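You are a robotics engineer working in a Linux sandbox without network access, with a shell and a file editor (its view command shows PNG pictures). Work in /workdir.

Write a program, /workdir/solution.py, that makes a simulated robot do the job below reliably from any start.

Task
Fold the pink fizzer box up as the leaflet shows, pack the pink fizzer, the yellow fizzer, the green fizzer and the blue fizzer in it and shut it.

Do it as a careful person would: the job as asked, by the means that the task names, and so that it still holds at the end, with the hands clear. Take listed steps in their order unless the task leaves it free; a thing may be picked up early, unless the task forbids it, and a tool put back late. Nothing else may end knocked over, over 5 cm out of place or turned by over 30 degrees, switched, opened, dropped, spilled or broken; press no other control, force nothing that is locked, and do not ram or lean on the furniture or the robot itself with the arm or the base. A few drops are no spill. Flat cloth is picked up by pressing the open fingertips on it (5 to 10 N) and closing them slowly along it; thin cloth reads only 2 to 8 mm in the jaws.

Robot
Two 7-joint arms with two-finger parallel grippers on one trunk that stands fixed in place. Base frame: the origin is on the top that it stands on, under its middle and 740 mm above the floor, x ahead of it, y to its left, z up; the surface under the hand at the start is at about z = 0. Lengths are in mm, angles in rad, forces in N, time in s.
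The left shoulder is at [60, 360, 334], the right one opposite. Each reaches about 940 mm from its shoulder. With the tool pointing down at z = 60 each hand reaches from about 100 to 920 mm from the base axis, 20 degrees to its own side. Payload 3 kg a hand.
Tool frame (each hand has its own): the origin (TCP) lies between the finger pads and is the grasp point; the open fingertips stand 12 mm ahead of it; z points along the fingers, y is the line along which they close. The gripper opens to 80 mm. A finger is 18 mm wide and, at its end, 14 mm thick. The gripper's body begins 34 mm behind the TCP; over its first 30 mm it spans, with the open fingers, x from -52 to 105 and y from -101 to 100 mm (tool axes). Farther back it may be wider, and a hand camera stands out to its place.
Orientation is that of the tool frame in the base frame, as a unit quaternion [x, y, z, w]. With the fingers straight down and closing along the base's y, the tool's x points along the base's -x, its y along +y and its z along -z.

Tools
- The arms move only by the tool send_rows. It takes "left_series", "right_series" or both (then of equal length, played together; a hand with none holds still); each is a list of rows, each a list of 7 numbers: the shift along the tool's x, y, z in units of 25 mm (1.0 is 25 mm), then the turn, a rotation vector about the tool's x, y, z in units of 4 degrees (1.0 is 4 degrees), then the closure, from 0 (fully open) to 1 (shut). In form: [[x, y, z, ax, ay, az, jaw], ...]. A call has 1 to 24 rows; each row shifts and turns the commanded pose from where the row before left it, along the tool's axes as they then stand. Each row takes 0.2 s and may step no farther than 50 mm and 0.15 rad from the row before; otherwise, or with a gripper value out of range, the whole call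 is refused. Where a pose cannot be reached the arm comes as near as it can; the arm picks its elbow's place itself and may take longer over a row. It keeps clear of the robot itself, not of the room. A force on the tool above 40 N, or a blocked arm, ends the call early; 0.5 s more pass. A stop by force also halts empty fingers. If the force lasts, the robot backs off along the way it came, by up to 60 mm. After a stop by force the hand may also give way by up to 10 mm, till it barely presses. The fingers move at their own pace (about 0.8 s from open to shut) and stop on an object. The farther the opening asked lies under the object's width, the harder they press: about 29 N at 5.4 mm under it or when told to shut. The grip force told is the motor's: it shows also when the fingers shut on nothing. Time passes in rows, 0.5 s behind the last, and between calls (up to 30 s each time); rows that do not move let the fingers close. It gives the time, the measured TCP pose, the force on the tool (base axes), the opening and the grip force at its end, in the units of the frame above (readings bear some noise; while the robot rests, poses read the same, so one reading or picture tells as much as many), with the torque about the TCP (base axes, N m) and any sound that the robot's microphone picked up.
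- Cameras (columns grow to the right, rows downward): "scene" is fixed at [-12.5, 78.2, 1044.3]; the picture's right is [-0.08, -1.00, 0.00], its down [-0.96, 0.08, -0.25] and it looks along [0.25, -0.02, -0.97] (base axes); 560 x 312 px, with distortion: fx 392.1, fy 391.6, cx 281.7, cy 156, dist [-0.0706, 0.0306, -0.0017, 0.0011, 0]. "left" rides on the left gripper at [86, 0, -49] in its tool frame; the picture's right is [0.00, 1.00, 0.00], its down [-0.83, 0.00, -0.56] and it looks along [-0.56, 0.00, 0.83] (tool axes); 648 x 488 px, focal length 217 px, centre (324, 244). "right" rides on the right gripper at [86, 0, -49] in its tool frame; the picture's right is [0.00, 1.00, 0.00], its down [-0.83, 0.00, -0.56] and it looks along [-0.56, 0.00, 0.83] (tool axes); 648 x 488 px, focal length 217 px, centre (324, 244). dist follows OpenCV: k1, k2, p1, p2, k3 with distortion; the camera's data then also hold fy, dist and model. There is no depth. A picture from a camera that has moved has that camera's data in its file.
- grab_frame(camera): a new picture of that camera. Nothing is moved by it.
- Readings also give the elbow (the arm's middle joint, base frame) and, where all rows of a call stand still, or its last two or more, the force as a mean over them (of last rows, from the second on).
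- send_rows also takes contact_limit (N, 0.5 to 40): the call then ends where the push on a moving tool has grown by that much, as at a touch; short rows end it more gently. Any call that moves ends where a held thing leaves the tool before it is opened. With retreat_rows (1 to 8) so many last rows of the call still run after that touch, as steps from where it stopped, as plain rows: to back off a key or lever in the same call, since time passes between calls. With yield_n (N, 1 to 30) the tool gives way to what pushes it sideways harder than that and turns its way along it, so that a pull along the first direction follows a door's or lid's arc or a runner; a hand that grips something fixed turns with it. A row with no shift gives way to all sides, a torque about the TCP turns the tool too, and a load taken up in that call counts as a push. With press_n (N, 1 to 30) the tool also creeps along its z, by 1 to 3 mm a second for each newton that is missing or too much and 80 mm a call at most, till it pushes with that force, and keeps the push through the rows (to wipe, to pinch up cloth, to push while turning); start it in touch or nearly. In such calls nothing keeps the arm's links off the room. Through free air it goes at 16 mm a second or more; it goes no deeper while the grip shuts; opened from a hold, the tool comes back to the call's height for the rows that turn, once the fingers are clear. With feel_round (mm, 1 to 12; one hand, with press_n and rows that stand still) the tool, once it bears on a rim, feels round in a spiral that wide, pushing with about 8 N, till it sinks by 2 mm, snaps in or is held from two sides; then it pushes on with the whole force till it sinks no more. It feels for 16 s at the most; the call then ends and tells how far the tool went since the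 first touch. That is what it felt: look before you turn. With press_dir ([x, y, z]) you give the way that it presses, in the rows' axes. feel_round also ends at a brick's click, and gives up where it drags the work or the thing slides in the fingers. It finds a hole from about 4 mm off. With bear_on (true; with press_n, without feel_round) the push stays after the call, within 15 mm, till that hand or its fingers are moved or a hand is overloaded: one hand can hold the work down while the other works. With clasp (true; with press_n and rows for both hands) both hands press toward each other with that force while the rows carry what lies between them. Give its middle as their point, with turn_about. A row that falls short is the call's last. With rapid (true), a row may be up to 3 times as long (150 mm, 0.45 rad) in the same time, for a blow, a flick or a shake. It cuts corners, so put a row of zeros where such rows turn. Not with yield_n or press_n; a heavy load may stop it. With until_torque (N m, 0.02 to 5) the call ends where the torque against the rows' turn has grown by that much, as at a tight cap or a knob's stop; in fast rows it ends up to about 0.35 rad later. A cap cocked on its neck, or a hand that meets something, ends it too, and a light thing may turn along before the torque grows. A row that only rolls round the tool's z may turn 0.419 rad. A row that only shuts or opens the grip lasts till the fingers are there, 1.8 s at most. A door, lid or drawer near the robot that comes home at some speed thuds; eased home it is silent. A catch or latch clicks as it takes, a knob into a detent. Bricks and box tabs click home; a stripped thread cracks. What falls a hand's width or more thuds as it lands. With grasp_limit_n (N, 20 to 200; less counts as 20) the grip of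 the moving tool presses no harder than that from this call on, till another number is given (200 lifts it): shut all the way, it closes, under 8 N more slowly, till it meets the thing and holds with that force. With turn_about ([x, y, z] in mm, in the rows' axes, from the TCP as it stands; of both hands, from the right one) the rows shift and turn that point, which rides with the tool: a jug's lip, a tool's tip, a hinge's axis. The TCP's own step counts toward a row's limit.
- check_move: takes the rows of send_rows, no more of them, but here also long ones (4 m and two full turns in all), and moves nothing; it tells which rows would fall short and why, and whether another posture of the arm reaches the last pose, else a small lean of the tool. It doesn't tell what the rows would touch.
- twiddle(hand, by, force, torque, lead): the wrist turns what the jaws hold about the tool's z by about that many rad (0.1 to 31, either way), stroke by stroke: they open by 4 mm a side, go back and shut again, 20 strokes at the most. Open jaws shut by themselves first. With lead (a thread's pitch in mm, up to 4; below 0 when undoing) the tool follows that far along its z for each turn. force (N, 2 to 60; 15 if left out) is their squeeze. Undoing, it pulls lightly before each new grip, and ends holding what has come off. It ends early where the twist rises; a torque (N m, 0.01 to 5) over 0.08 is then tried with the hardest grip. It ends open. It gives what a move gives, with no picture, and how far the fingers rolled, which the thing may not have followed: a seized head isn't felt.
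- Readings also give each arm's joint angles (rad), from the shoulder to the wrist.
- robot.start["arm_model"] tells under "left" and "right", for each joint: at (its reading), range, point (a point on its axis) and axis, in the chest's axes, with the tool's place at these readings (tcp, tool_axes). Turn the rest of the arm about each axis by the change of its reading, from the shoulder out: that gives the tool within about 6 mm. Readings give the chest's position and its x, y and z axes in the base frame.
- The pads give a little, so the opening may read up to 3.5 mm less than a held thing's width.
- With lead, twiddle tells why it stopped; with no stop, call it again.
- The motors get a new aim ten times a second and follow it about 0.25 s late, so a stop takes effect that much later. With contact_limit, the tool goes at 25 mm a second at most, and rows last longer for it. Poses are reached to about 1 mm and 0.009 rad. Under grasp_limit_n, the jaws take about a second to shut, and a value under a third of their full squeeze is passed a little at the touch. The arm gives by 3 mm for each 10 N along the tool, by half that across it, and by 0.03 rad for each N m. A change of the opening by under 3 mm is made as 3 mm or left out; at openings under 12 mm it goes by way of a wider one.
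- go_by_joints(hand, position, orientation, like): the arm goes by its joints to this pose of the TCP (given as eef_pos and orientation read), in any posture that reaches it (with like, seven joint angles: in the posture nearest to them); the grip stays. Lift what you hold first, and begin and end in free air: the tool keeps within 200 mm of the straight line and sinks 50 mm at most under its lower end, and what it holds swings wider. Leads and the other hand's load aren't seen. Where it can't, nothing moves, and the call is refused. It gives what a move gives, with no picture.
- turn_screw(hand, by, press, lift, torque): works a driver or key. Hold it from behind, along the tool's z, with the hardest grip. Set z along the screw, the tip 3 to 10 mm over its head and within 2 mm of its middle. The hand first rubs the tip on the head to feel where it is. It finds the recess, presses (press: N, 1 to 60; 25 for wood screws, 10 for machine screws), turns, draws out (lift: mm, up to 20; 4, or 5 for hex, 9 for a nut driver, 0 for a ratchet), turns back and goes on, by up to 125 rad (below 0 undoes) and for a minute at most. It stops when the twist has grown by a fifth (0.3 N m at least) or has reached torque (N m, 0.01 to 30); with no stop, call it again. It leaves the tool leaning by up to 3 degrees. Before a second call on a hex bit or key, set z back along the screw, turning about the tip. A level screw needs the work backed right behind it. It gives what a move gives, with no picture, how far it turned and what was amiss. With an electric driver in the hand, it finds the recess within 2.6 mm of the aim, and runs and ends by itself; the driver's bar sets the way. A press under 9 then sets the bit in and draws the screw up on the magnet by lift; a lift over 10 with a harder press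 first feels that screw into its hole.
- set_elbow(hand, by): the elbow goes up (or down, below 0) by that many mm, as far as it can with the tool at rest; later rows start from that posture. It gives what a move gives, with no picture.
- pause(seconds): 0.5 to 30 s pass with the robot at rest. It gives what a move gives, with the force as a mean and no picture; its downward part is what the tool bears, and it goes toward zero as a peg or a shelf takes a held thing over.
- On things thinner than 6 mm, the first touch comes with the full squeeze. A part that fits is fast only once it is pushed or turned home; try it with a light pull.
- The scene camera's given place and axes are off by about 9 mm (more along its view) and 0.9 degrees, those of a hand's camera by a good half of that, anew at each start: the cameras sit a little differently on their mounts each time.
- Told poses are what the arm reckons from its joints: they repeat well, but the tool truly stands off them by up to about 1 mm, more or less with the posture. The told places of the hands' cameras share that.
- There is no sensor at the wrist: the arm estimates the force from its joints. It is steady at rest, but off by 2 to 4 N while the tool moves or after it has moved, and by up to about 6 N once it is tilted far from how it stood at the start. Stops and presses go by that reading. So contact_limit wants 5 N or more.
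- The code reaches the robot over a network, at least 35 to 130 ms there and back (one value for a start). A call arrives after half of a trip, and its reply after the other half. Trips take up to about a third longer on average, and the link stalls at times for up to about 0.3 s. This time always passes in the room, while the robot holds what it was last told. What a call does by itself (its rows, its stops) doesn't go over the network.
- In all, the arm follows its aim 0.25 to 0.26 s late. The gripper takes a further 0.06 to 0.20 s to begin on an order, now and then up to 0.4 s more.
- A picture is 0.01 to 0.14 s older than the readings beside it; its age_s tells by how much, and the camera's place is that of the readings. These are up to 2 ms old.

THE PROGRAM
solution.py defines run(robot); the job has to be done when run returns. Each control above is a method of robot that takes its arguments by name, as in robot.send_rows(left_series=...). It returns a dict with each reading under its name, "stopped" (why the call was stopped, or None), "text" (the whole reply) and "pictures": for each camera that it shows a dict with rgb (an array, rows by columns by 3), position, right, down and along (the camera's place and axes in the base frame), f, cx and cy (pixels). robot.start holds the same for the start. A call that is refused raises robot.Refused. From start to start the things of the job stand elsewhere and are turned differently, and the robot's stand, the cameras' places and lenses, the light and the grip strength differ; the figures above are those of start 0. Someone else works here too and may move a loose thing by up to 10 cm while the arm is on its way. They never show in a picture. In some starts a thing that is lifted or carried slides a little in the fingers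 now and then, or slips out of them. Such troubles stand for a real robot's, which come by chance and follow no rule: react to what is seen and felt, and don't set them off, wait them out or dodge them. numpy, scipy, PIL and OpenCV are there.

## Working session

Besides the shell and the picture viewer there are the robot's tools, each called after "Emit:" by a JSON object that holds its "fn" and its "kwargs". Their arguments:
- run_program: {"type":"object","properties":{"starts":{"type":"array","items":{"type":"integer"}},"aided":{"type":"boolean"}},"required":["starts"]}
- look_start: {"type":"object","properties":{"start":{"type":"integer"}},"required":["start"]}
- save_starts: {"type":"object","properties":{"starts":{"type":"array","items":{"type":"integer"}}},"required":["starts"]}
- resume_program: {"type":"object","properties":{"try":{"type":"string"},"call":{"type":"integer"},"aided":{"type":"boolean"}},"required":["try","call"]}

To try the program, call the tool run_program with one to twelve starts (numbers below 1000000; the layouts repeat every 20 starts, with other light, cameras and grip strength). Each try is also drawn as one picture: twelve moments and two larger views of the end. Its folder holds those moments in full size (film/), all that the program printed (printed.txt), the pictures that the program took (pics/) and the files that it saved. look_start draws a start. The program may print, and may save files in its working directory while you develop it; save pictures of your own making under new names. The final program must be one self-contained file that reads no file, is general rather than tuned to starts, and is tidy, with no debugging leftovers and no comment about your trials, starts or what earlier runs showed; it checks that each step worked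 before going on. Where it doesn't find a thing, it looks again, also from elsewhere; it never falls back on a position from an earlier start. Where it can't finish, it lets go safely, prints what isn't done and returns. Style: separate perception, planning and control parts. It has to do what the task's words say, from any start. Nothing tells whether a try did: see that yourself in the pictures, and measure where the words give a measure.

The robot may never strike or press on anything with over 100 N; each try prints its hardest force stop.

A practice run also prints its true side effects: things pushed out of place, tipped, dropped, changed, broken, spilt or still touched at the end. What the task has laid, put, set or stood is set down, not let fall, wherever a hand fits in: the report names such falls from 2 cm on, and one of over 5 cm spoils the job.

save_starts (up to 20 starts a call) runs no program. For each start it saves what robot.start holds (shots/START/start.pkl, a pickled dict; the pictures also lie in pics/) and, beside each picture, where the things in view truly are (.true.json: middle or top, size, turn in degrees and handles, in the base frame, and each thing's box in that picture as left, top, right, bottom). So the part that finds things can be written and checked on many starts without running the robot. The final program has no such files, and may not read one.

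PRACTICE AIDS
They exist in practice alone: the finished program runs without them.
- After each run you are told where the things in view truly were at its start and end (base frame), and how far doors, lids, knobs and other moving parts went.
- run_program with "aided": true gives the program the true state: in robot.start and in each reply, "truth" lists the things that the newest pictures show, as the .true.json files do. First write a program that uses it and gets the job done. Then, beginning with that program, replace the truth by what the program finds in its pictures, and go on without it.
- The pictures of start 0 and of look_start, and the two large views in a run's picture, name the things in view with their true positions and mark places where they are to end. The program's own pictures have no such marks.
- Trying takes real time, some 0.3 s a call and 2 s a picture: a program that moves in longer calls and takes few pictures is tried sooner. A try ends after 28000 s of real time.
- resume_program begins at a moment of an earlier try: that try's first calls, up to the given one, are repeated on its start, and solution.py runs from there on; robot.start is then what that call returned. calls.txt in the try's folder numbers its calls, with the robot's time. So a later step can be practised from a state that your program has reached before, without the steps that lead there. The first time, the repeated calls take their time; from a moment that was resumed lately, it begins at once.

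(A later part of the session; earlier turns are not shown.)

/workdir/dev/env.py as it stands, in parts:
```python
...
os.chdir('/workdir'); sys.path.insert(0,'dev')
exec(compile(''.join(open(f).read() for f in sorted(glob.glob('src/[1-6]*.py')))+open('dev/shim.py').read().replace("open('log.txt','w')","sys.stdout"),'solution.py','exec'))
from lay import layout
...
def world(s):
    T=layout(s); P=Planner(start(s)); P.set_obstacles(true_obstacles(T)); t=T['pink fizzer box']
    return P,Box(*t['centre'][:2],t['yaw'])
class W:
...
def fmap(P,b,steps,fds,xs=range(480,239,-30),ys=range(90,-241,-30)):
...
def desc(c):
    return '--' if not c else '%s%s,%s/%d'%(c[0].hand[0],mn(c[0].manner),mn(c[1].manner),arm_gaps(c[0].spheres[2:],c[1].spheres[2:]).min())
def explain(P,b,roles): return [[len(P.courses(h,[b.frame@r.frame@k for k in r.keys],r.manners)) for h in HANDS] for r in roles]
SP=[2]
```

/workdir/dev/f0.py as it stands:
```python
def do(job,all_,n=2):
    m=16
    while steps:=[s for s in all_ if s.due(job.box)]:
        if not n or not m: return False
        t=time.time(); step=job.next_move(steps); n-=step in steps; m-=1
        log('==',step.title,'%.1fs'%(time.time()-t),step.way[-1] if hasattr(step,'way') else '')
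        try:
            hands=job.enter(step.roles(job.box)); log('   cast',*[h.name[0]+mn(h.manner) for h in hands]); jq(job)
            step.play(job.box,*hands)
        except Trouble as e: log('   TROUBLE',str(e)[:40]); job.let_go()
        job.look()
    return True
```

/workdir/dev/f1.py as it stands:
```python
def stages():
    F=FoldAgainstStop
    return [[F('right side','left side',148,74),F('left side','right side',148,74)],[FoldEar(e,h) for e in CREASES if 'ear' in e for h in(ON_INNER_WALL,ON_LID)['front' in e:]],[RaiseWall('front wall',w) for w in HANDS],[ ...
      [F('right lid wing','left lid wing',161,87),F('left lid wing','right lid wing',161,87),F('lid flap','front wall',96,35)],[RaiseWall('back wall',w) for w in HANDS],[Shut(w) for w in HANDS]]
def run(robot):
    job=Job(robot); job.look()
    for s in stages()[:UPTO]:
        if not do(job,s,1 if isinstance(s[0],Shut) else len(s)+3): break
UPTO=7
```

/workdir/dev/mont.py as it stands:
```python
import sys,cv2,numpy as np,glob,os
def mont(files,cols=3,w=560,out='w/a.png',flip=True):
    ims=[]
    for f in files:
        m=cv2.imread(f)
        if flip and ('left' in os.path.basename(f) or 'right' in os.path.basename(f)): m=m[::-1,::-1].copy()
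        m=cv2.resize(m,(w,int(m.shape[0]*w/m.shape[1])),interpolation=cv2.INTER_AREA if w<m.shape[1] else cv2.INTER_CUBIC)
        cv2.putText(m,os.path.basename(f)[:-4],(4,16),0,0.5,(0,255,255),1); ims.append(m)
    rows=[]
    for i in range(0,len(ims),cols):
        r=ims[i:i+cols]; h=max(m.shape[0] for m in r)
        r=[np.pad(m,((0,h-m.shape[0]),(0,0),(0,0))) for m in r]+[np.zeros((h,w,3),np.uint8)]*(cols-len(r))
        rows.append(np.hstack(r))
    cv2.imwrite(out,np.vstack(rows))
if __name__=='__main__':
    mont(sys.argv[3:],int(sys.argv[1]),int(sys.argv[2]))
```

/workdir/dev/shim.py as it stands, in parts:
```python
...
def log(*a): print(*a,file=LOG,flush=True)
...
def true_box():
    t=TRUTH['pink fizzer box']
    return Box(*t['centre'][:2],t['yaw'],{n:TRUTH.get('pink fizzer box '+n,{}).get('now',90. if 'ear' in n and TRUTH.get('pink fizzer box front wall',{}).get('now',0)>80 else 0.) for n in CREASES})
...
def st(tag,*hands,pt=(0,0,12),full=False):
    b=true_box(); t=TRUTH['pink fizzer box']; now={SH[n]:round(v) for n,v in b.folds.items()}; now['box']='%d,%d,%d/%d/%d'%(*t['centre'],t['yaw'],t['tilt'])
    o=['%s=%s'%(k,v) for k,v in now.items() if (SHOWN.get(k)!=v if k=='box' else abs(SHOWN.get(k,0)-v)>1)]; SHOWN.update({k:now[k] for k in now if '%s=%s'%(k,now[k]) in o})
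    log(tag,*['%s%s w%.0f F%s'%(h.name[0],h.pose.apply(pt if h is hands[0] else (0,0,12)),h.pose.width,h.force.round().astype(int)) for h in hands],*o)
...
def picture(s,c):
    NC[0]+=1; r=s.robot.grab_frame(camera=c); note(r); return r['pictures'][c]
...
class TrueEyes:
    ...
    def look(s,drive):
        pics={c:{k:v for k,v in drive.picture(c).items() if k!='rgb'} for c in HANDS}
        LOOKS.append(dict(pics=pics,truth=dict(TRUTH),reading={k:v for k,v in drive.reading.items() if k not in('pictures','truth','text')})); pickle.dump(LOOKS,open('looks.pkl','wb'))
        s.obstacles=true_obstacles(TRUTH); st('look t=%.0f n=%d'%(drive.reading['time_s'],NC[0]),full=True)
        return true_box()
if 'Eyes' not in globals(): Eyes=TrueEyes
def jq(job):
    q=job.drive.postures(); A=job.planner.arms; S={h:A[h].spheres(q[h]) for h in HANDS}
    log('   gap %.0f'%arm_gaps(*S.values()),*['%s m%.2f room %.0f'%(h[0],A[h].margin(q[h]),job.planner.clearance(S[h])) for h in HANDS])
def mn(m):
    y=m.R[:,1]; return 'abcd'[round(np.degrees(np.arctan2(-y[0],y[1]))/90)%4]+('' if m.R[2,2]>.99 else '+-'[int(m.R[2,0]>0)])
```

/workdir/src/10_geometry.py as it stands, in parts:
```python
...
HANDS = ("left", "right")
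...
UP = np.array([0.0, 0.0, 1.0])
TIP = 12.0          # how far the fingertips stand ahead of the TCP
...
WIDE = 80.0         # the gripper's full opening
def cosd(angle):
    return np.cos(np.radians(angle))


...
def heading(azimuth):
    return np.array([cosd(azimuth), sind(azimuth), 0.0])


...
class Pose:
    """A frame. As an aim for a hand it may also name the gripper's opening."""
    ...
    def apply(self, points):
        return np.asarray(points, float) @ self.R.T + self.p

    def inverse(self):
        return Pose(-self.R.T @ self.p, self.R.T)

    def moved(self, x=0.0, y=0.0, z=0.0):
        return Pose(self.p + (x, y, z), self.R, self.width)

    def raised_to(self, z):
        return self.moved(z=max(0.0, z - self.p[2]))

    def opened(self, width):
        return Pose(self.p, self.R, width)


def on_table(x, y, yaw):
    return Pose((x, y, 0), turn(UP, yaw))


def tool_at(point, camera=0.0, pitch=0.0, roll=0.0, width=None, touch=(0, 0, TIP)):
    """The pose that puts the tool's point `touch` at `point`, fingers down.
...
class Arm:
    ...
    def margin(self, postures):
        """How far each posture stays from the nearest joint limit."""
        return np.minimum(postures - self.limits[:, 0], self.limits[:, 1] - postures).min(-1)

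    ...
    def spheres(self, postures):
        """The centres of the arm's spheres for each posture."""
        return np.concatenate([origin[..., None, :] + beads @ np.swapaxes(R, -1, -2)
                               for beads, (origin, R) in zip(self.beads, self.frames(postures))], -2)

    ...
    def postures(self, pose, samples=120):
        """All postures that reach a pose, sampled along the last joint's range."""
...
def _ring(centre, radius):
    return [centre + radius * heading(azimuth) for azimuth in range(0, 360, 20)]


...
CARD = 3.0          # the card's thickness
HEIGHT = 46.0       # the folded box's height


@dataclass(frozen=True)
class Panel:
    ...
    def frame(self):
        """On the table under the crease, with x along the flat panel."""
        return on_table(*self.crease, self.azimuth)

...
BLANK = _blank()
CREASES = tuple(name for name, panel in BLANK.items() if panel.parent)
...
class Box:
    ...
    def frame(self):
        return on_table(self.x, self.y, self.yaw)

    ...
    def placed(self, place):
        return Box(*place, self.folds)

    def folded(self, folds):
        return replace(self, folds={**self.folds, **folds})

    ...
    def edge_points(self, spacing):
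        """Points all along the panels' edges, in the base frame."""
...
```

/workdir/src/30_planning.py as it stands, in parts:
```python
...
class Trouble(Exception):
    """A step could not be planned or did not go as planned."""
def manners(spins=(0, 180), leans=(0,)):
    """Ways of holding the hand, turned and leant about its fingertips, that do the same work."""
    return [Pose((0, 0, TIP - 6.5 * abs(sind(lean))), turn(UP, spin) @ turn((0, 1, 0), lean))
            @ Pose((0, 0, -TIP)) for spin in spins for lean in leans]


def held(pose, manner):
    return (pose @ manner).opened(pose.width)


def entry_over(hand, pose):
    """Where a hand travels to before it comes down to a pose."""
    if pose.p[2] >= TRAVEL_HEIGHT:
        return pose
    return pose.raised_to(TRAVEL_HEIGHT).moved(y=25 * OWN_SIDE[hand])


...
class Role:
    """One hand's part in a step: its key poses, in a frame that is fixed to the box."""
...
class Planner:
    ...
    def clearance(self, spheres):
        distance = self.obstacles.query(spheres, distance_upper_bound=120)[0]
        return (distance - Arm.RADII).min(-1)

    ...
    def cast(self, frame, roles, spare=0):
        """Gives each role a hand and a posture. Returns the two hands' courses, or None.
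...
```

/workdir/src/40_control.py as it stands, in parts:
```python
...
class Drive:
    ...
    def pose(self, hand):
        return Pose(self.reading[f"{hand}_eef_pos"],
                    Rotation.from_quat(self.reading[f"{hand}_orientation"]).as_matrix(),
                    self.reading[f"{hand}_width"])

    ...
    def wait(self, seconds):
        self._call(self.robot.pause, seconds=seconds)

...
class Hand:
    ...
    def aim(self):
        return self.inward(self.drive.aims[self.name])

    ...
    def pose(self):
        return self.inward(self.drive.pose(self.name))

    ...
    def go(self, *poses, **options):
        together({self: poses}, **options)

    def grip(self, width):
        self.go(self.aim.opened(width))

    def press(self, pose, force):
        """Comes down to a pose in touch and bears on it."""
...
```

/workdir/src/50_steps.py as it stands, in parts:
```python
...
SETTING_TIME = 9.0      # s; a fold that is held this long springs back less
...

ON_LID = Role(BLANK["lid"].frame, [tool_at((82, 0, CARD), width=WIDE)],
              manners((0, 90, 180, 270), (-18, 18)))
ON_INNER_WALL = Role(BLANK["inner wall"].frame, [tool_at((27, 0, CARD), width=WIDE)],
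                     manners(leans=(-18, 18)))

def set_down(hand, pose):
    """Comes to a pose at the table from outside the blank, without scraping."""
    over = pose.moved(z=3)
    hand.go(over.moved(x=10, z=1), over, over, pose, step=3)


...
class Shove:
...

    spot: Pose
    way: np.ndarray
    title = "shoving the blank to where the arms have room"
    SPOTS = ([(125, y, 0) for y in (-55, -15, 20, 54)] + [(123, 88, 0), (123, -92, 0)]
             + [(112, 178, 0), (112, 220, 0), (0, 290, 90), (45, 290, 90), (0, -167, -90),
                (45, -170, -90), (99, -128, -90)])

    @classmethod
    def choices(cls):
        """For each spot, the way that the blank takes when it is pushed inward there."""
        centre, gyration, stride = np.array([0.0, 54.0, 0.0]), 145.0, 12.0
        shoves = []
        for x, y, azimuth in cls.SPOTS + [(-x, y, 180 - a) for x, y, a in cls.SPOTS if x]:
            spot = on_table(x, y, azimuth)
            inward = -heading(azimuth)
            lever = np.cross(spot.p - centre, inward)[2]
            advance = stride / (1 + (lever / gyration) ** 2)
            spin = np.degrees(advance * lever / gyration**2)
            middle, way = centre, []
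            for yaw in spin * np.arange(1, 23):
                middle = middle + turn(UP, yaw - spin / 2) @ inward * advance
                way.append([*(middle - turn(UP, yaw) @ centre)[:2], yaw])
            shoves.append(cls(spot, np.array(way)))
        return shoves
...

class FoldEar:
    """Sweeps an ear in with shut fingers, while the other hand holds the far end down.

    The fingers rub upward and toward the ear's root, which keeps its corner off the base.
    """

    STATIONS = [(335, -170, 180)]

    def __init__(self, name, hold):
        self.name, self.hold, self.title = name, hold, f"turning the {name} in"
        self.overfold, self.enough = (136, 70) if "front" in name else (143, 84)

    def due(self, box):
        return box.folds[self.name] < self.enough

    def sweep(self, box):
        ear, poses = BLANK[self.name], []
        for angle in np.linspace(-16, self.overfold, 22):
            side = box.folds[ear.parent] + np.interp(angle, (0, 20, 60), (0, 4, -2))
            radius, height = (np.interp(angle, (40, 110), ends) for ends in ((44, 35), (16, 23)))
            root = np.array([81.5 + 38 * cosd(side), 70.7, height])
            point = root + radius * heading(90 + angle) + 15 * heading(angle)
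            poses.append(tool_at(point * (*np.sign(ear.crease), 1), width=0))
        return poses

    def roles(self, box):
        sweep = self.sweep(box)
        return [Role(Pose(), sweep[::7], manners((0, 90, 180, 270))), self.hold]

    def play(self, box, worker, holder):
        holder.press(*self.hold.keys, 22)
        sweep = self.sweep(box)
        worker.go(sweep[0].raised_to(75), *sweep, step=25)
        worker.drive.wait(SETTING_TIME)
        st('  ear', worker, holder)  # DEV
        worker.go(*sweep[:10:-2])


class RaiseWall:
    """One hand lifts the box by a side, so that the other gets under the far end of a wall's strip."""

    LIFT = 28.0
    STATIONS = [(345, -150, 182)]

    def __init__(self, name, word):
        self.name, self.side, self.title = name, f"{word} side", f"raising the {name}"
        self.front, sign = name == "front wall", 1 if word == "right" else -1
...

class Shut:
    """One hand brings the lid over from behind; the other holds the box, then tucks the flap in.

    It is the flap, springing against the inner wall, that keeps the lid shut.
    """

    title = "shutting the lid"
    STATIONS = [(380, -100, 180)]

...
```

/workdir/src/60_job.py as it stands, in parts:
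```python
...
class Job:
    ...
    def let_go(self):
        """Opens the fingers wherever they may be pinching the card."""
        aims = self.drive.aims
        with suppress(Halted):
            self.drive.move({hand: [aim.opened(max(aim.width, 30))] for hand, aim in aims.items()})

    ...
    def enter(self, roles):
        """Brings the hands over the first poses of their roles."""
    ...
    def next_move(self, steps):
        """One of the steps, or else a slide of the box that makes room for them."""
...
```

View /workdir/w/a.png

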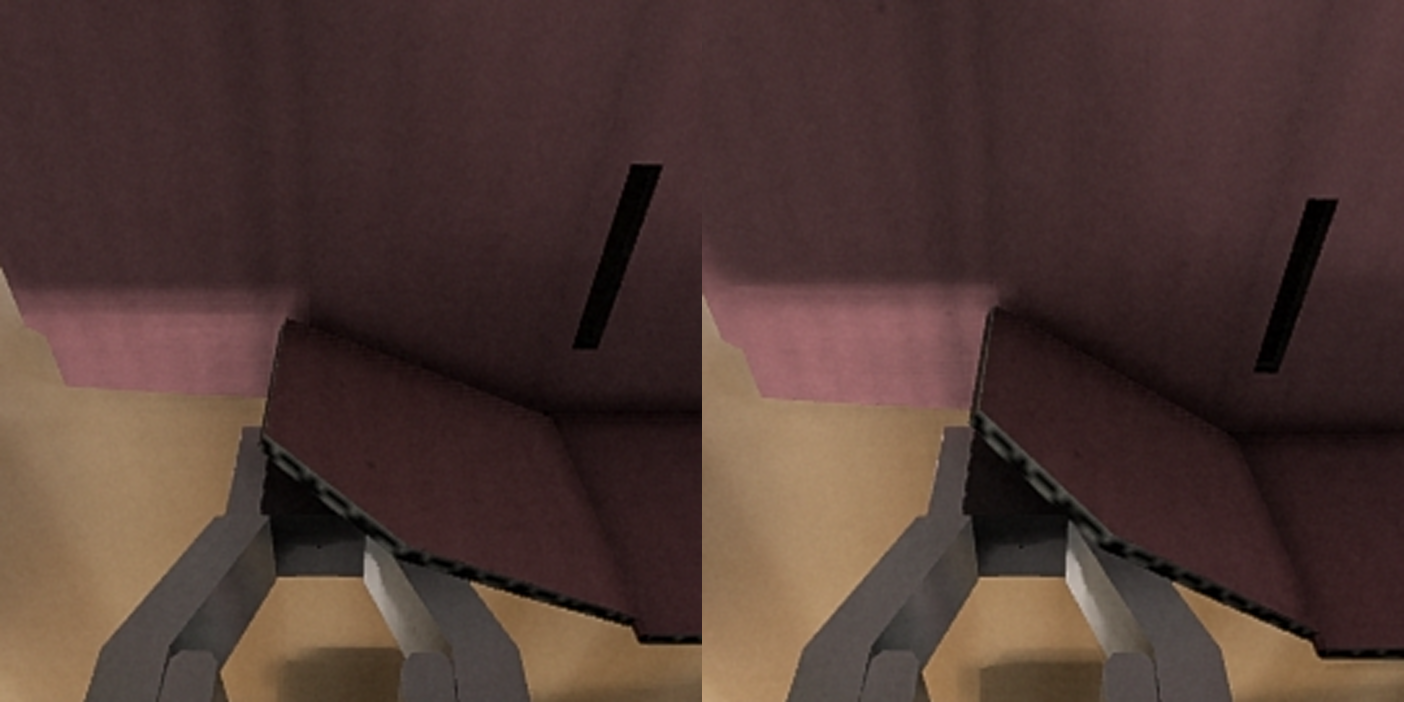

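```bash
cd /workdir && python3 - <<'E'
s=open('src/50_steps.py').read()
a=s.index('class FoldEar'); b=s.index('class RaiseWall')
s=s[:a]+'''class FoldEar:
    """Sweeps an ear in with shut fingers, while the other hand holds the far end down.

    The hand turns with the ear. The fingers' sloping backs would tilt the side inward and
    dig the ear's corner into the blank; their flanks don't.
    """

    STATIONS = [(335, -170, 180)]

    def __init__(self, name, hold):
        self.name, self.hold, self.title = name, hold, f"turning the {name} in"
        self.overfold, self.enough = (136, 70) if "front" in name else (143, 84)

    def due(self, box):
        return box.folds[self.name] < self.enough

    def sweep(self, box):
        ear, poses = BLANK[self.name], []
        mirror = np.array([*np.sign(ear.crease), 1])
        for angle in np.linspace(-16, self.overfold, 22):
            side = box.folds[ear.parent] + np.interp(angle, (0, 20, 60), (0, 4, -2))
            radius, height = (np.interp(angle, (40, 110), ends) for ends in ((42, 35), (13, 21)))
            root = np.array([81.5 + 38 * cosd(side), 70.7, height])
            point = root + radius * heading(90 + angle) + 15 * heading(angle)
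            x, y, _ = heading(np.clip(angle, 20, 70)) * mirror
            poses.append(tool_at(point * mirror, np.degrees(np.arctan2(y, x)),
                                 np.interp(angle, (60, 110), (8, 0)), width=0))
        return poses

    def roles(self, box):
        return [Role(Pose(), self.sweep(box)[::7]), self.hold]

    def play(self, box, worker, holder):
        holder.press(*self.hold.keys, 22)
        sweep = self.sweep(box)
        worker.go(sweep[0].raised_to(75), *sweep, step=25)
        worker.drive.wait(SETTING_TIME)
        st('  ear', worker, holder)  # DEV
        worker.go(*sweep[:10:-2])


'''+s[b:]
open('src/50_steps.py','w').write(s)
E
sed -i 's/^UPTO=.*/UPTO=2/' dev/f1.py; sh dev/rs f1 090_start7 100
```

```text
(no output)
```

Emit:
{"fn": "resume_program", "kwargs": {"try": "090_start7", "call": 100, "aided": true}}

```text
start 7: the program ran to its end; ended at 343 s after 65 calls; force stops 0; side effects: none; picture: runs/098_start7/film.png
truly, at the start (base frame, mm): pink fizzer box middle [337.0, -164.0, 2.0], turned 172.0 degrees; pink fizzer middle [327.0, 349.0, 13.0], turned -83.0 degrees; pink fizzer box inside top [336.0, -165.0, 3.0], turned 172.0 degrees; yellow fizzer middle [336.0, 273.0, 13.0], turned -83.0 degrees; green fizzer middle [402.0, 358.0, 13.0], turned -83.0 degrees; blue fizzer middle [411.0, 282.0, 13.0], turned -83.0 degrees; fizzer box leaflet middle [572.0, 154.0, 133.0], turned -90.0 degrees; pink fizzer box left front ear middle [452.0, -81.0, 2.0], turned to -0.0 degrees (shut 90.0, open 0.0); fizzer tray middle [369.0, 315.0, 6.0], turned -83.0 degrees; pink fizzer box left side middle [439.0, -178.0, 2.0], turned to 0.0 degrees (shut 90.0, open 0.0); pink fizzer box wall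 top middle [353.0, -44.0, 2.0], turned to -0.0 degrees (shut 90.0, open 0.0); pink fizzer box inner wall middle [356.0, -20.0, 2.0], turned to 0.0 degrees (shut 90.0, open 0.0); pink fizzer box front wall middle [350.0, -69.0, 2.0], turned to -0.0 degrees (shut 90.0, open 0.0); pink fizzer box left back ear middle [426.0, -272.0, 2.0], turned to 0.0 degrees (shut 90.0, open 0.0); pink fizzer box back wall middle [324.0, -259.0, 2.0], turned to -0.0 degrees (shut 90.0, open 0.0); pink fizzer box right front ear middle [248.0, -53.0, 2.0], turned to -0.0 degrees (shut 90.0, open 0.0)
truly, at the end (base frame, mm): pink fizzer box middle [295.0, -144.0, 2.0], turned -170.0 degrees; pink fizzer middle [327.0, 349.0, 13.0], turned -83.0 degrees; pink fizzer box inside top [296.0, -146.0, 3.0], turned -170.0 degrees; yellow fizzer middle [336.0, 273.0, 13.0], turned -83.0 degrees; green fizzer middle [402.0, 358.0, 13.0], turned -83.0 degrees; blue fizzer middle [411.0, 282.0, 13.0], turned -83.0 degrees; pink fizzer box left back ear middle [369.0, -205.0, 28.0], turned to 87.3 degrees (shut 90.0, open 0.0); pink fizzer box left side middle [380.0, -130.0, 23.0], turned to 77.4 degrees (shut 90.0, open 0.0); pink fizzer box back wall middle [311.0, -239.0, 2.0], turned to -0.1 degrees (shut 90.0, open 0.0); pink fizzer box left lid wing middle [419.0, -315.0, 2.0], turned to 0.3 degrees (shut 90.0, open 0.0); fizzer box leaflet middle [572.0, 154.0, 133.0], turned -90.0 degrees; pink fizzer box left front ear middle [342.0, -63.0, 28.0], turned to 85.4 degrees (shut 90.0, open 0.0); pink fizzer box lid middle [326.0, -328.0, 2.0], turned to 0.0 degrees (shut 90.0, open 0.0); pink fizzer box right back ear middle [224.0, -253.0, 22.0], turned to -0.6 degrees (shut 90.0,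 open 0.0); pink fizzer box inner wall middle [271.0, -1.0, 2.0], turned to 0.1 degrees (shut 90.0, open 0.0); pink fizzer box wall top middle [275.0, -25.0, 2.0], turned to -0.1 degrees (shut 90.0, open 0.0)
truly, parts that move: pink fizzer box left front ear turns from 90 (shut) to 0 (open) degrees: -0 at the start, -1.2 to 145.3 on the way, 85.4 at the end; pink fizzer box left side turns from 90 (shut) to 0 (open) degrees: 0 at the start, 0 to 89.9 on the way, 77.4 at the end; pink fizzer box wall top turns from 90 (shut) to 0 (open) degrees: -0 at the start, -0.1 to -0 on the way, -0.1 at the end; pink fizzer box inner wall turns from 90 (shut) to 0 (open) degrees: 0 at the start, 0 to 0.1 on the way, 0.1 at the end; pink fizzer box front wall turns from 90 (shut) to 0 (open) degrees: -0 at the start, -0 to 0.4 on the way, 0.4 at the end; pink fizzer box left back ear turns from 90 (shut) to 0 (open) degrees: 0 at the start, -1.2 to 147.6 on the way, 87.3 at the end; pink fizzer box back wall turns from 90 (shut) to 0 (open) degrees: -0 at the start, -0.7 to 0.1 on the way, -0.1 at the end; pink fizzer box right front ear turns from 90 (shut) to 0 (open) degrees: -0 at the start, -0.6 to 145.6 on the way, 86.1 at the end
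```

```bash
cd /workdir && sh dev/lg
```

```text
look t=200 n=2 Rs=80 Ls=84 box=325,-176,2/179/0
== turning the right front ear in 0.1s 
   cast lc rb+
   gap 146 l m0.43 room 63 r m0.11 room inf
  ear l[ 54.7 -56.2  21.5] w0 F[-2  0  1] r[81.9  0.1  3.6] w80 F[-3 -3 19] Rs=76 RFe=145
look t=240 n=18 Rs=73 RFe=86
== turning the left back ear in 0.1s 
   cast rc la-
   gap 162 l m0.39 room inf r m0.34 room inf
  ear r[-53.4  52.2  21.9] w0 F[ 1  2 -2] l[27.1 -1.1  3.9] w80 F[ 3  0 22] Ls=81 LBe=147
look t=280 n=34 Ls=78 LBe=87 box=325,-175,2/179/0
   slide 65 2 to [ 294.4 -143.3  189.4] in 1 tested 29 True
== dragging the box to where the arms have room 3.4s [ 31.2 -31.2  10.4]
   cast la
   gap 98 l m1.04 room inf r m0.39 room inf
  dragged l[-27.7  21.1  16. ] w2 F[2 0 1] Ls=90 box=295,-144,2/-171/0
look t=303 n=49 Ls=84
== turning the left front ear in 0.1s 
   cast lc rb+
   gap 91 l m0.72 room 64 r m0.12 room inf
  ear l[-51.8 -56.2  21.6] w0 F[-1 -1  1] r[82.4  0.4  3.5] w80 F[-1 -4 26] Ls=81 LFe=145 box=295,-144,2/-170/0
look t=343 n=65 Ls=77 LFe=85
    t=time.time(); step=job.next_move(steps); n-=step in steps; m-=1
                        ~~~~~~~~~~~~~^^^^^^^
  File "solution.py", line 1288, in next_move
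    raise Trouble("no place was found where the arms have room")
<run_path>.Trouble: no place was found where the arms have room
```

```bash
cd /workdir/dev && cat > t.py <<'E'
from env import *
P,b=world(7)
b=b.folded({'left side':80,'right side':80})
for e in [n for n in CREASES if 'ear' in n]:
    for pl in [(295,-144,190),(335,-170,180),(370,-170,180),(400,-100,170)]:
        c=b.placed(pl)
        print(e,pl,[ (explain(P,c,FoldEar(e,h).roles(c)),desc(P.cast(c.frame,FoldEar(e,h).roles(c),1))) for h in (ON_INNER_WALL,ON_LID)['front' in e:]])
SP[0]=1
fmap(P,b,[W([FoldEar(e,h) for h in (ON_INNER_WALL,ON_LID)['front' in e:]]) for e in CREASES if 'ear' in e],[60,75,90,105,120,240,270])
E
time python3 t.py
```

```text
right front ear (295, -144, 190) [([[2, 0], [32, 13]], 'lc,d-/54')]
right front ear (335, -170, 180) [([[6, 2], [19, 14]], 'lc,b+/46')]
right front ear (370, -170, 180) [([[8, 2], [22, 21]], 'la,b+/72')]
right front ear (400, -100, 170) [([[9, 7], [33, 23]], 'la,b+/100')]
right back ear (295, -144, 190) [([[5, 0], [12, 12]], '--'), ([[5, 0], [32, 13]], '--')]
right back ear (335, -170, 180) [([[5, 0], [7, 12]], '--'), ([[5, 0], [19, 14]], '--')]
right back ear (370, -170, 180) [([[5, 0], [9, 11]], '--'), ([[5, 0], [22, 21]], '--')]
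right back ear (400, -100, 170) [([[7, 0], [0, 0]], '--'), ([[7, 0], [33, 23]], '--')]
left front ear (295, -144, 190) [([[3, 3], [32, 13]], 'lc,d-/41')]
left front ear (335, -170, 180) [([[0, 0], [19, 14]], '--')]
left front ear (370, -170, 180) [([[0, 0], [22, 21]], '--')]
left front ear (400, -100, 170) [([[0, 0], [33, 23]], '--')]
left back ear (295, -144, 190) [([[13, 11], [12, 12]], 'ra,a+/44'), ([[13, 11], [32, 13]], '--')]
left back ear (335, -170, 180) [([[9, 10], [7, 12]], 'rc,a-/59'), ([[9, 10], [19, 14]], '--')]
left back ear (370, -170, 180) [([[0, 5], [9, 11]], 'rc,a-/59'), ([[0, 5], [22, 21]], '--')]
left back ear (400, -100, 170) [([[10, 7], [0, 0]], '--'), ([[10, 7], [33, 23]], '--')]
480 ............ ............ ............ ............ ............ ............ ............
450 ............ ............ ............ ............ ............ ............ ............
420 ...........4 ...........1 ............ ............ ............ ............ ............
390 ...........8 ...........1 ............ ............ ............ ............ ............
360 ............ ...........9 ..0009999999 ....11...... ............ ............ ............
330 ............ ..0888888888 ..000889999d ..00011....8 ....5....... ............ ......111111
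300 ..888....... ..8888...... ..ccccc98ddd ..44cccddd99 ...444d..... ............ ......111111
270 ..88........ ..888....... ..cc88888800 ..44ccccdcdd ..0444cccddc ............ ......111100
240 ..00........ ..88........ ..088....... .044cc888800 00000444cccc ......00.... ......1100..
real	0m20.178s
user	0m30.145s
sys	0m0.267s
```

```bash
cd /workdir/dev && cat >> env.py <<'E'
def why(P,hand,keys,manner):
    arm=P.arms[hand]; out=[]
    for k in [entry_over(hand,keys[0])]+keys:
        q=arm.postures(held(k,manner),90); n0=len(q)
        q=q[(abs(q[:,0]-.8)<1.7)&(abs(q[:,2])<1.3)&(abs(q[:,4])<1.75)]
        if not len(q): out.append('%d/0'%n0); continue
        m=arm.margin(q); r=P.clearance(arm.spheres(q)); i=np.argmax(np.minimum(m*100,r)); 
        j=np.argmin(np.minimum(q[i]-arm.limits[:,0],arm.limits[:,1]-q[i]))
        out.append('%d/%d m%.2f(j%d) r%.0f'%(n0,len(q),m[i],j+1,min(r[i],99)))
    return out
E
cat > t.py <<'E'
from env import *
P,b=world(7); print(P.arms['right'].limits.T)
b=b.folded({'left side':80,'right side':80})
for e in ['right back ear','left front ear']:
    for pl in [(335,-170,180),(370,-170,180)]:
        c=b.placed(pl); r=FoldEar(e,ON_LID).roles(c)[0]
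        for h in HANDS:
          for m in r.manners: print(e,pl,h,mn(m),why(P,h,[c.frame@k for k in r.keys],m))
E
time python3 t.py
```

```text
[[-2.9 -1.7 -2.9  0.1 -2.9 -0.6 -3.6]
 [ 2.9  1.7  2.9  3.   2.9  3.1  2.1]]
right back ear (335, -170, 180) left a ['30/12 m0.58(j7) r70', '24/15 m0.26(j7) r-10', '20/10 m0.19(j7) r16', '22/10 m0.41(j2) r87', '26/13 m0.45(j7) r92']
right back ear (335, -170, 180) left c ['40/15 m1.11(j2) r95', '38/21 m0.76(j2) r33', '31/18 m0.82(j2) r67', '34/20 m0.95(j2) r87', '37/22 m1.04(j2) r99']
right back ear (335, -170, 180) right a ['0/0', '34/0', '69/0', '113/12 m0.07(j4) r87', '123/23 m0.22(j4) r92']
right back ear (335, -170, 180) right c ['0/0', '51/0', '78/0', '114/12 m0.07(j4) r87', '121/23 m0.22(j4) r99']
right back ear (370, -170, 180) left a ['32/13 m0.64(j7) r80', '28/15 m0.32(j7) r12', '19/11 m0.26(j7) r31', '20/10 m0.37(j2) r99', '25/12 m0.39(j7) r99']
right back ear (370, -170, 180) left c ['38/15 m1.26(j4) r99', '37/20 m0.86(j2) r62', '30/18 m0.82(j2) r99', '36/20 m0.92(j2) r99', '34/21 m1.01(j2) r99']
right back ear (370, -170, 180) right a ['0/0', '62/0', '93/0', '130/43 m0.25(j4) r99', '112/37 m0.19(j4) r62']
right back ear (370, -170, 180) right c ['0/0', '76/0', '96/0', '129/43 m0.25(j4) r99', '101/27 m0.19(j4) r62']
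left front ear (335, -170, 180) left a ['46/11 m0.95(j4) r20', '32/23 m0.83(j2) r-5', '38/27 m0.86(j4) r-15', '40/26 m0.84(j4) r35', '40/24 m0.98(j2) r61']
left front ear (335, -170, 180) left c ['46/11 m0.95(j4) r63', '33/23 m0.99(j4) r-12', '35/23 m0.32(j7) r28', '25/16 m0.64(j7) r35', '25/15 m0.45(j7) r54']
left front ear (335, -170, 180) right a ['49/4 m0.73(j4) r20', '38/25 m0.71(j7) r-5', '31/22 m0.13(j7) r-15', '32/19 m0.45(j7) r35', '61/21 m0.51(j4) r61']
left front ear (335, -170, 180) right c ['55/4 m0.73(j4) r65', '37/25 m0.76(j4) r-12', '39/26 m0.68(j4) r28', '48/29 m0.49(j4) r35', '65/31 m0.52(j4) r65']
left front ear (370, -170, 180) left a ['42/14 m1.05(j4) r11', '31/22 m1.05(j2) r-19', '39/25 m0.94(j2) r-3', '38/25 m0.85(j2) r17', '35/23 m1.04(j4) r28']
left front ear (370, -170, 180) left c ['44/14 m1.06(j4) r32', '31/22 m0.39(j7) r-19', '34/23 m0.98(j4) r-5', '22/15 m0.45(j7) r17', '21/13 m0.51(j7) r47']
left front ear (370, -170, 180) right a ['47/4 m0.71(j7) r11', '37/23 m0.45(j7) r-19', '30/21 m0.77(j2) r-3', '28/18 m0.64(j7) r17', '46/19 m0.60(j4) r28']
left front ear (370, -170, 180) right c ['53/4 m0.83(j4) r34', '36/24 m0.59(j2) r-19', '40/26 m0.77(j4) r-5', '40/27 m0.64(j4) r17', '53/29 m0.52(j4) r47']
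real	0m1.018s
user	0m0.974s
sys	0m0.040s
```

```bash
cd /workdir && python3 - <<'E'
s=open('src/50_steps.py').read()
s=s.replace('''            x, y, _ = heading(np.clip(angle, 20, 70)) * mirror
            poses.append(tool_at(point * mirror, np.degrees(np.arctan2(y, x)),
                                 np.interp(angle, (60, 110), (8, 0)), width=0))
''','''            x, y, _ = heading(np.clip(angle, 5, 65)) * mirror
            poses.append(tool_at(point * mirror, np.degrees(np.arctan2(y, x)), width=0))
''')
s=s.replace("holder.press(*self.hold.keys, 22)","holder.press(*self.hold.keys, 16)")
open('src/50_steps.py','w').write(s)
E
cd dev; cat > t.py <<'E'
from env import *
P,b=world(7)
b=b.folded({'left side':80,'right side':80})
SP[0]=1
fmap(P,b,[W([FoldEar(e,h) for h in (ON_INNER_WALL,ON_LID)['front' in e:]]) for e in CREASES if 'ear' in e],[60,75,90,105,120,240,270],xs=range(390,239,-30))
c=b.placed((335,-170,180)); r=FoldEar('right back ear',ON_LID).roles(c)[0]
for h in HANDS:
    for m in r.manners: print(h,mn(m),why(P,h,[c.frame@k for k in r.keys],m))
E
time python3 t.py
```

```text
390 ...........8 ...........9 ............ ............ ............ ............ ............
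360 ............ ...........9 ..2011999999 ....11...... ............ ............ ............
330 ............ ..a888888888 ..88889999dd ..44ddd....d ....5....... ............ ......911111
300 ..888....... ..8888...... ..4ccdcd8ddd ..44ccdddddc ...444c..... ............ ......111111
270 ..88........ ..888....... ..cc88888800 ..444cccccdd ..0ccccccdcc ............ ......111100
240 ..00........ ..88........ ..088....... .00ccc888800 00000444ccdc ......00.... ......1000..
left a ['38/16 m0.88(j1) r90', '34/20 m0.84(j7) r3', '19/12 m0.32(j7) r30', '22/11 m0.32(j7) r83', '23/12 m0.39(j7) r86']
left c ['39/16 m1.16(j2) r99', '37/21 m0.69(j2) r46', '34/20 m0.81(j2) r77', '34/20 m0.96(j2) r99', '36/22 m1.04(j2) r99']
right a ['0/0', '43/0', '67/2 m0.00(j4) r30', '133/27 m0.17(j4) r53', '118/22 m0.22(j4) r86']
right c ['0/0', '51/0', '75/2 m0.00(j4) r69', '134/28 m0.16(j4) r52', '123/23 m0.22(j4) r99']
real	0m18.850s
user	0m30.071s
sys	0m0.234s
```

```bash
cd /workdir/dev; cat > t.py <<'E'
from env import *
P,b=world(7)
b=b.folded({'left side':80,'right side':80})
SP[0]=1
def lid(x,y): return Role(BLANK["lid"].frame, [tool_at((x, y, CARD), width=WIDE)],manners((0, 90, 180, 270), (-18, 18)))
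e='right back ear'
fmap(P,b,[W(FoldEar(e,h)) for h in (ON_INNER_WALL,lid(110,0),lid(110,45),lid(75,50))],[60,75,90,105,120],xs=range(390,239,-30))
print()
fmap(P,b,[W([FoldEar(e,h) for h in (ON_INNER_WALL,lid(110,45 if 'right' in e else -45))['front' in e:]]) for e in CREASES if 'ear' in e],[60,75,90,105,120],xs=range(390,239,-30))
E
time python3 t.py
```

```text
390 ...........0 ...........4 ............ ............ ............
360 ............ ...........4 ..1000044444 ....40...... ............
330 ............ ..1000000000 ..8000044444 ..44444....4 ....0.......
300 ..000....... ..0000...... ..0000000000 ..c040444440 ...4400.....
270 ..00........ ..000....... ..0000000000 ..0040440000 ..4040444440
240 ..00........ ..00........ ..000....... .40000000000 044444440000

390 ...........8 ...........b ............ ............ ............
360 ............ ...........b ..20119bbbbb ....31...... ............
330 ............ ..a889999999 ..88889bbbff ..66fff....f ....5.......
300 ..888....... ..8888...... ..0889899999 ..64ecfffffc ...664c.....
270 ..88........ ..888....... ..8888899911 ..4428aa889d ..aceceeefec
240 ..00........ ..88........ ..088....... .20888888801 02222666ccdc
real	0m25.783s
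user	0m42.642s
sys	0m0.326s
```

```bash
cd /workdir && python3 - <<'E'
s=open('src/50_steps.py').read()
a=s.index('ON_LID = Role'); b=s.index('def set_down')
s=s[:a]+s[b:]
s=s.replace('''    def __init__(self, name, hold):
        self.name, self.hold, self.title = name, hold, f"turning the {name} in"
''','''    def __init__(self, name, spot):
        self.name, self.title = name, f"turning the {name} in"
        self.hold = Role(Pose(), [tool_at((*spot, CARD), width=WIDE)], manners((0, 90, 180, 270), (-18, 18)))
''')
s=s.replace('''    def due(self, box):
        return box.folds[self.name] < self.enough

    def sweep''','''    @classmethod
    def choices(cls):
        return [cls(name, (x * np.sign(BLANK[name].crease[0]), y)) for name in CREASES if "ear" in name
                for x, y in ((-45, 227), (0, 199) if "front" in name else (-25, -112))]

    def due(self, box):
        return box.folds[self.name] < self.enough

    def sweep''')
s=s.replace("STATIONS = [(335, -170, 180)]","STATIONS = [(310, -140, 195)]")
open('src/50_steps.py','w').write(s)
s=open('dev/f1.py').read()
s=s.replace("[FoldEar(e,h) for e in CREASES if 'ear' in e for h in(ON_INNER_WALL,ON_LID)['front' in e:]]","FoldEar.choices()")
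open('dev/f1.py','w').write(s)
E
ls runs/096_start13/pics | head -30; python3 dev/mont.py 2 648 $(ls runs/096_start13/pics/*left.png | sed -n 2p) $(ls runs/096_start13/pics/*right.png | sed -n 2p)
```

```text
498_right.json
498_right.png
500_left.json
500_left.png
501_right.json
501_right.png
516_left.json
516_left.png
517_right.json
517_right.png
537_left.json
537_left.png
538_right.json
538_right.png
552_left.json
552_left.png
553_right.json
553_right.png
562_right.json
562_right.png
580_left.json
580_left.png
581_right.json
581_right.png
```

View /workdir/w/a.png

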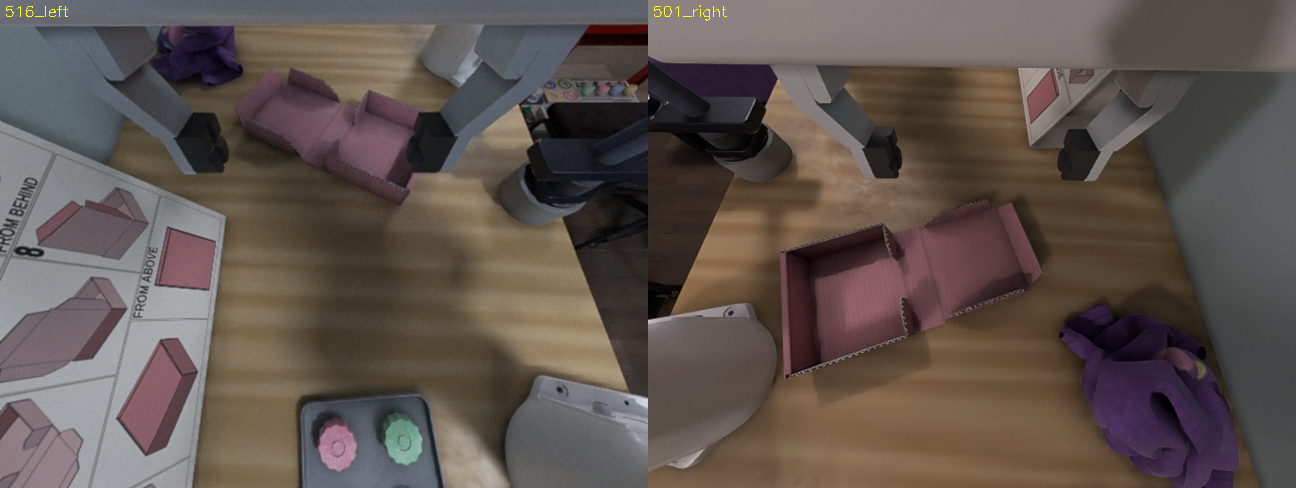

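```bash
cd /workdir && python3 - <<'E'
s=open('src/50_steps.py').read()
a=s.index('class Shut:')
s=s[:a]+'''class Pack:
    """Takes a fizzer by its rim and sets it down in the box. Poses are in the box's frame."""

    SLOTS = [(30, 28), (-30, 28), (30, -22), (-30, -22)]
    STATIONS = [(340, -70, 190)]
    CARRY = 80.0

    def __init__(self, eyes, colour, grasp, place):
        self.eyes, self.colour, self.grasp, self.place = eyes, colour, grasp, place
        self.title = f"packing the {colour} fizzer"

    @classmethod
    def choices(cls, eyes, box, colour):
        """The fingers close where there is most room, and stand diagonally in the box."""
        inward = box.frame.inverse()
        fizzers = {name: inward.apply(centre) for name, centre in eyes.fizzers.items()}
        centre = fizzers.pop(colour)
        around = cKDTree(np.vstack([inward.apply(eyes.tray_rim), inward.apply(box.edge_points(6))]
                                   + [_ring(other, FIZZER_RADIUS) for other in fizzers.values()]))
        grasps = [tool_at(centre - 4 * UP, camera, width=58) for camera in range(0, 360, 15)]
        fingers = [(0, sign * y, z) for sign in (1, -1) for y, z in ((36, TIP), (42, -5), (48, -25))]
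        room = np.array([around.query(grasp.apply(fingers))[0].min() for grasp in grasps])
        grasps = [grasp for grasp, gap in zip(grasps, room) if gap >= min(room.max() - 2, 18)]
        steps = []
        for x, y in cls.SLOTS:
            if all(np.hypot(x - other[0], y - other[1]) > 44 for other in fizzers.values()):
                for slant in (-38, 38)[:1 + (y < 0)]:
                    place = tool_at((x, y, CARD + FIZZER_HEIGHT / 2 - 4), slant * np.sign(x) - 90, width=0)
                    grasp = max(grasps, key=lambda pose: pose.R[:, 0] @ place.R[:, 0])
                    steps.append(cls(eyes, colour, grasp, place))
        return steps

    def carrying(self):
        """The way leads in over the front wall, clear of the raised lid."""
        start, end = self.grasp.raised_to(self.CARRY).opened(0), self.place.raised_to(self.CARRY)
        if start.p[1] < 0 or np.abs(start.p[:2]).max() < 80:
            return [start, end]
        return [start, start.moved(y=-start.p[1] - 20), end]

    def roles(self, box):
        return [Role(Pose(), [self.grasp.moved(z=30), *self.carrying(), self.place], manners([0]))]

    def play(self, box, hand):
        centre = hand.frame.inverse().apply(self.eyes.spot(hand.drive, hand.name, self.colour))
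        shift = (centre - self.grasp.p) * (1, 1, 0)
        if np.linalg.norm(shift) > 12:
            raise Trouble(f"the {self.colour} fizzer has been moved")
        grasp = self.grasp.moved(*shift)
        hand.go(grasp.moved(z=28), step=20)
        hand.go(grasp, contact_limit=10)
        st('  down', hand)  # DEV
        hand.grip(0)
        st('  gripped', hand)  # DEV
        if abs(hand.pose.width - 2 * FIZZER_RADIUS) > 8:
            raise Trouble(f"the {self.colour} fizzer is not in the fingers")
        hand.go(*self.carrying(), self.place.moved(z=25), step=20)
        st('  over', hand)  # DEV
        hand.press(self.place, 6)
        st('  set', hand)  # DEV
        hand.go(hand.pose.opened(0))
        hand.grip(50)
        hand.go(hand.aim.raised_to(self.CARRY), step=10)


'''+s[a:]
open('src/50_steps.py','w').write(s)
s=open('src/10_geometry.py').read()
s=s.replace('''HEIGHT = 46.0       # the folded box's height
''','''HEIGHT = 46.0       # the folded box's height
COLOURS = ("pink", "yellow", "green", "blue")
FIZZER_RADIUS, FIZZER_HEIGHT = 22.0, 17.0
''')
open('src/10_geometry.py','w').write(s)
s=open('dev/shim.py').read()
s=s.replace('''        return true_box()
if 'Eyes\'''','''        s.fizzers={c:np.array(TRUTH[c+' fizzer']['centre']) for c in COLOURS}; t=TRUTH['fizzer tray']
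        s.tray_rim=on_table(*t['centre'][:2],t['yaw']).apply([p for a in range(-78,79,6) for b in(-78,78) for p in((a,b,11),(b,a,11))])
        return true_box()
    def spot(s,drive,hand,c):
        drive.picture(hand); return np.array(TRUTH[c+' fizzer']['centre'])
def fz():
    F=true_box().frame.inverse(); log('   fizzers',*['%s%s/%d'%(c[0],F.apply(TRUTH[c+' fizzer']['centre']).round().astype(int),TRUTH[c+' fizzer']['tilt']) for c in COLOURS])
if 'Eyes\'''')
open('dev/shim.py','w').write(s)
s=open('dev/f0.py').read()
s+='''def pack(job):
    for c in COLOURS:
        for _ in range(5):
            p=job.box.frame.inverse().apply(job.eyes.fizzers[c])
            if abs(p[0])<50 and abs(p[1])<45: break
            steps=Pack.choices(job.eyes,job.box,c); t=time.time(); step=job.next_move(steps)
            log('==',step.title,'%.1fs'%(time.time()-t),step.way[-1] if hasattr(step,'way') else '')
            try:
                hands=job.enter(step.roles(job.box)); log('   cast',*[h.name[0]+mn(h.manner) for h in hands]); jq(job)
                step.play(job.box,*hands)
            except Trouble as e: log('   TROUBLE',str(e)[:60]); job.let_go()
            job.look(); fz()
'''
open('dev/f0.py','w').write(s)
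E
cat > dev/f2.py <<'E'
def run(robot):
    job=Job(robot); job.look(); pack(job); do(job,[Shut(w) for w in HANDS],1); job.drive.wait(30); job.look()
E
sh dev/rs f2 096_start13 481
```

```text
(no output)
```

Emit:
{"fn": "resume_program", "kwargs": {"try": "096_start13", "call": 481, "aided": true}}

```text
start 13: the program ran to its end; ended at 1757 s after 337 calls; force stops 0; side effects: none; picture: runs/099_start13/film.png
truly, at the start (base frame, mm): pink fizzer box middle [327.0, -59.0, 2.0], turned 171.0 degrees; pink fizzer middle [332.0, 333.0, 13.0], turned 94.0 degrees; pink fizzer box inside top [327.0, -61.0, 3.0], turned 171.0 degrees; yellow fizzer middle [327.0, 409.0, 13.0], turned 94.0 degrees; green fizzer middle [256.0, 328.0, 13.0], turned 94.0 degrees; blue fizzer middle [251.0, 404.0, 13.0], turned 94.0 degrees; fizzer box leaflet middle [599.0, 249.0, 133.0], turned -88.0 degrees; pink fizzer box left front ear middle [443.0, 22.0, 2.0], turned to -0.0 degrees (shut 90.0, open 0.0); pink fizzer box left side middle [429.0, -75.0, 2.0], turned to 0.0 degrees (shut 90.0, open 0.0); pink fizzer box inner wall middle [349.0, 84.0, 2.0], turned to 0.0 degrees (shut 90.0, open 0.0); pink fizzer box wall top middle [345.0, 60.0, 2.0], turned to -0.0 degrees (shut 90.0, open 0.0); pink fizzer box front wall middle [341.0, 35.0, 2.0], turned to -0.0 degrees (shut 90.0, open 0.0); fizzer tray middle [292.0, 368.0, 6.0], turned 94.0 degrees; pink fizzer box left back ear middle [414.0, -169.0, 2.0], turned to 0.0 degrees (shut 90.0, open 0.0); pink fizzer box right front ear middle [240.0, 53.0, 2.0], turned to -0.0 degrees (shut 90.0, open 0.0); pink fizzer box back wall middle [312.0, -154.0, 2.0], turned to -0.0 degrees (shut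 90.0, open 0.0)
truly, at the end (base frame, mm): pink fizzer box middle [297.0, -2.0, 2.0], turned -157.0 degrees; pink fizzer middle [332.0, 333.0, 13.0], turned 94.0 degrees; pink fizzer box inside top [298.0, -4.0, 3.0], turned -157.0 degrees; green fizzer middle [256.0, 328.0, 13.0], turned 94.0 degrees; pink fizzer box lid flap middle [329.0, -78.0, 179.0], turned to 68.9 degrees (shut 90.0, open 0.0); pink fizzer box lid middle [336.0, -94.0, 104.0], turned to 40.6 degrees (shut 90.0, open 0.0); pink fizzer box left lid wing middle [401.0, -49.0, 106.0], turned to 87.7 degrees (shut 90.0, open 0.0); pink fizzer box right lid wing middle [260.0, -109.0, 106.0], turned to 93.6 degrees (shut 90.0, open 0.0); pink fizzer box wall top middle [269.0, 63.0, 45.0], turned to 85.6 degrees (shut 90.0, open 0.0); pink fizzer box left side middle [372.0, 30.0, 23.0], turned to 90.0 degrees (shut 90.0, open 0.0); pink fizzer box front wall middle [268.0, 66.0, 23.0], turned to 89.3 degrees (shut 90.0, open 0.0); pink fizzer box back wall middle [331.0, -83.0, 18.0], turned to 50.5 degrees (shut 90.0, open 0.0); pink fizzer box left back ear middle [377.0, -45.0, 23.0], turned to 90.2 degrees (shut 90.0, open 0.0); pink fizzer box right back ear middle [272.0, -90.0, 23.0], turned to 89.6 degrees (shut 90.0, open 0.0); pink fizzer box right side middle [221.0, -34.0, 23.0], turned to 88.8 degrees (shut 90.0, open 0.0); fizzer box leaflet middle [599.0, 249.0, 133.0], turned -88.0 degrees
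truly, parts that move: pink fizzer box left front ear turns from 90 (shut) to 0 (open) degrees: -0 at the start, -0 to -0 on the way, -0 at the end; pink fizzer box left side turns from 90 (shut) to 0 (open) degrees: 0 at the start, 0 to 90.1 on the way, 90 at the end; pink fizzer box inner wall turns from 90 (shut) to 0 (open) degrees: 0 at the start, 0 to 93.5 on the way, 93.4 at the end; pink fizzer box wall top turns from 90 (shut) to 0 (open) degrees: -0 at the start, -0 to 85.6 on the way, 85.6 at the end; pink fizzer box front wall turns from 90 (shut) to 0 (open) degrees: -0 at the start, -0 to 89.3 on the way, 89.3 at the end; pink fizzer box left back ear turns from 90 (shut) to 0 (open) degrees: 0 at the start, 0 to 90.3 on the way, 90.2 at the end; pink fizzer box right front ear turns from 90 (shut) to 0 (open) degrees: -0 at the start, -0 to 89.5 on the way, 89.5 at the end; pink fizzer box back wall turns from 90 (shut) to 0 (open) degrees: -0 at the start, -2.1 to 90.6 on the way, 50.5 at the end
```

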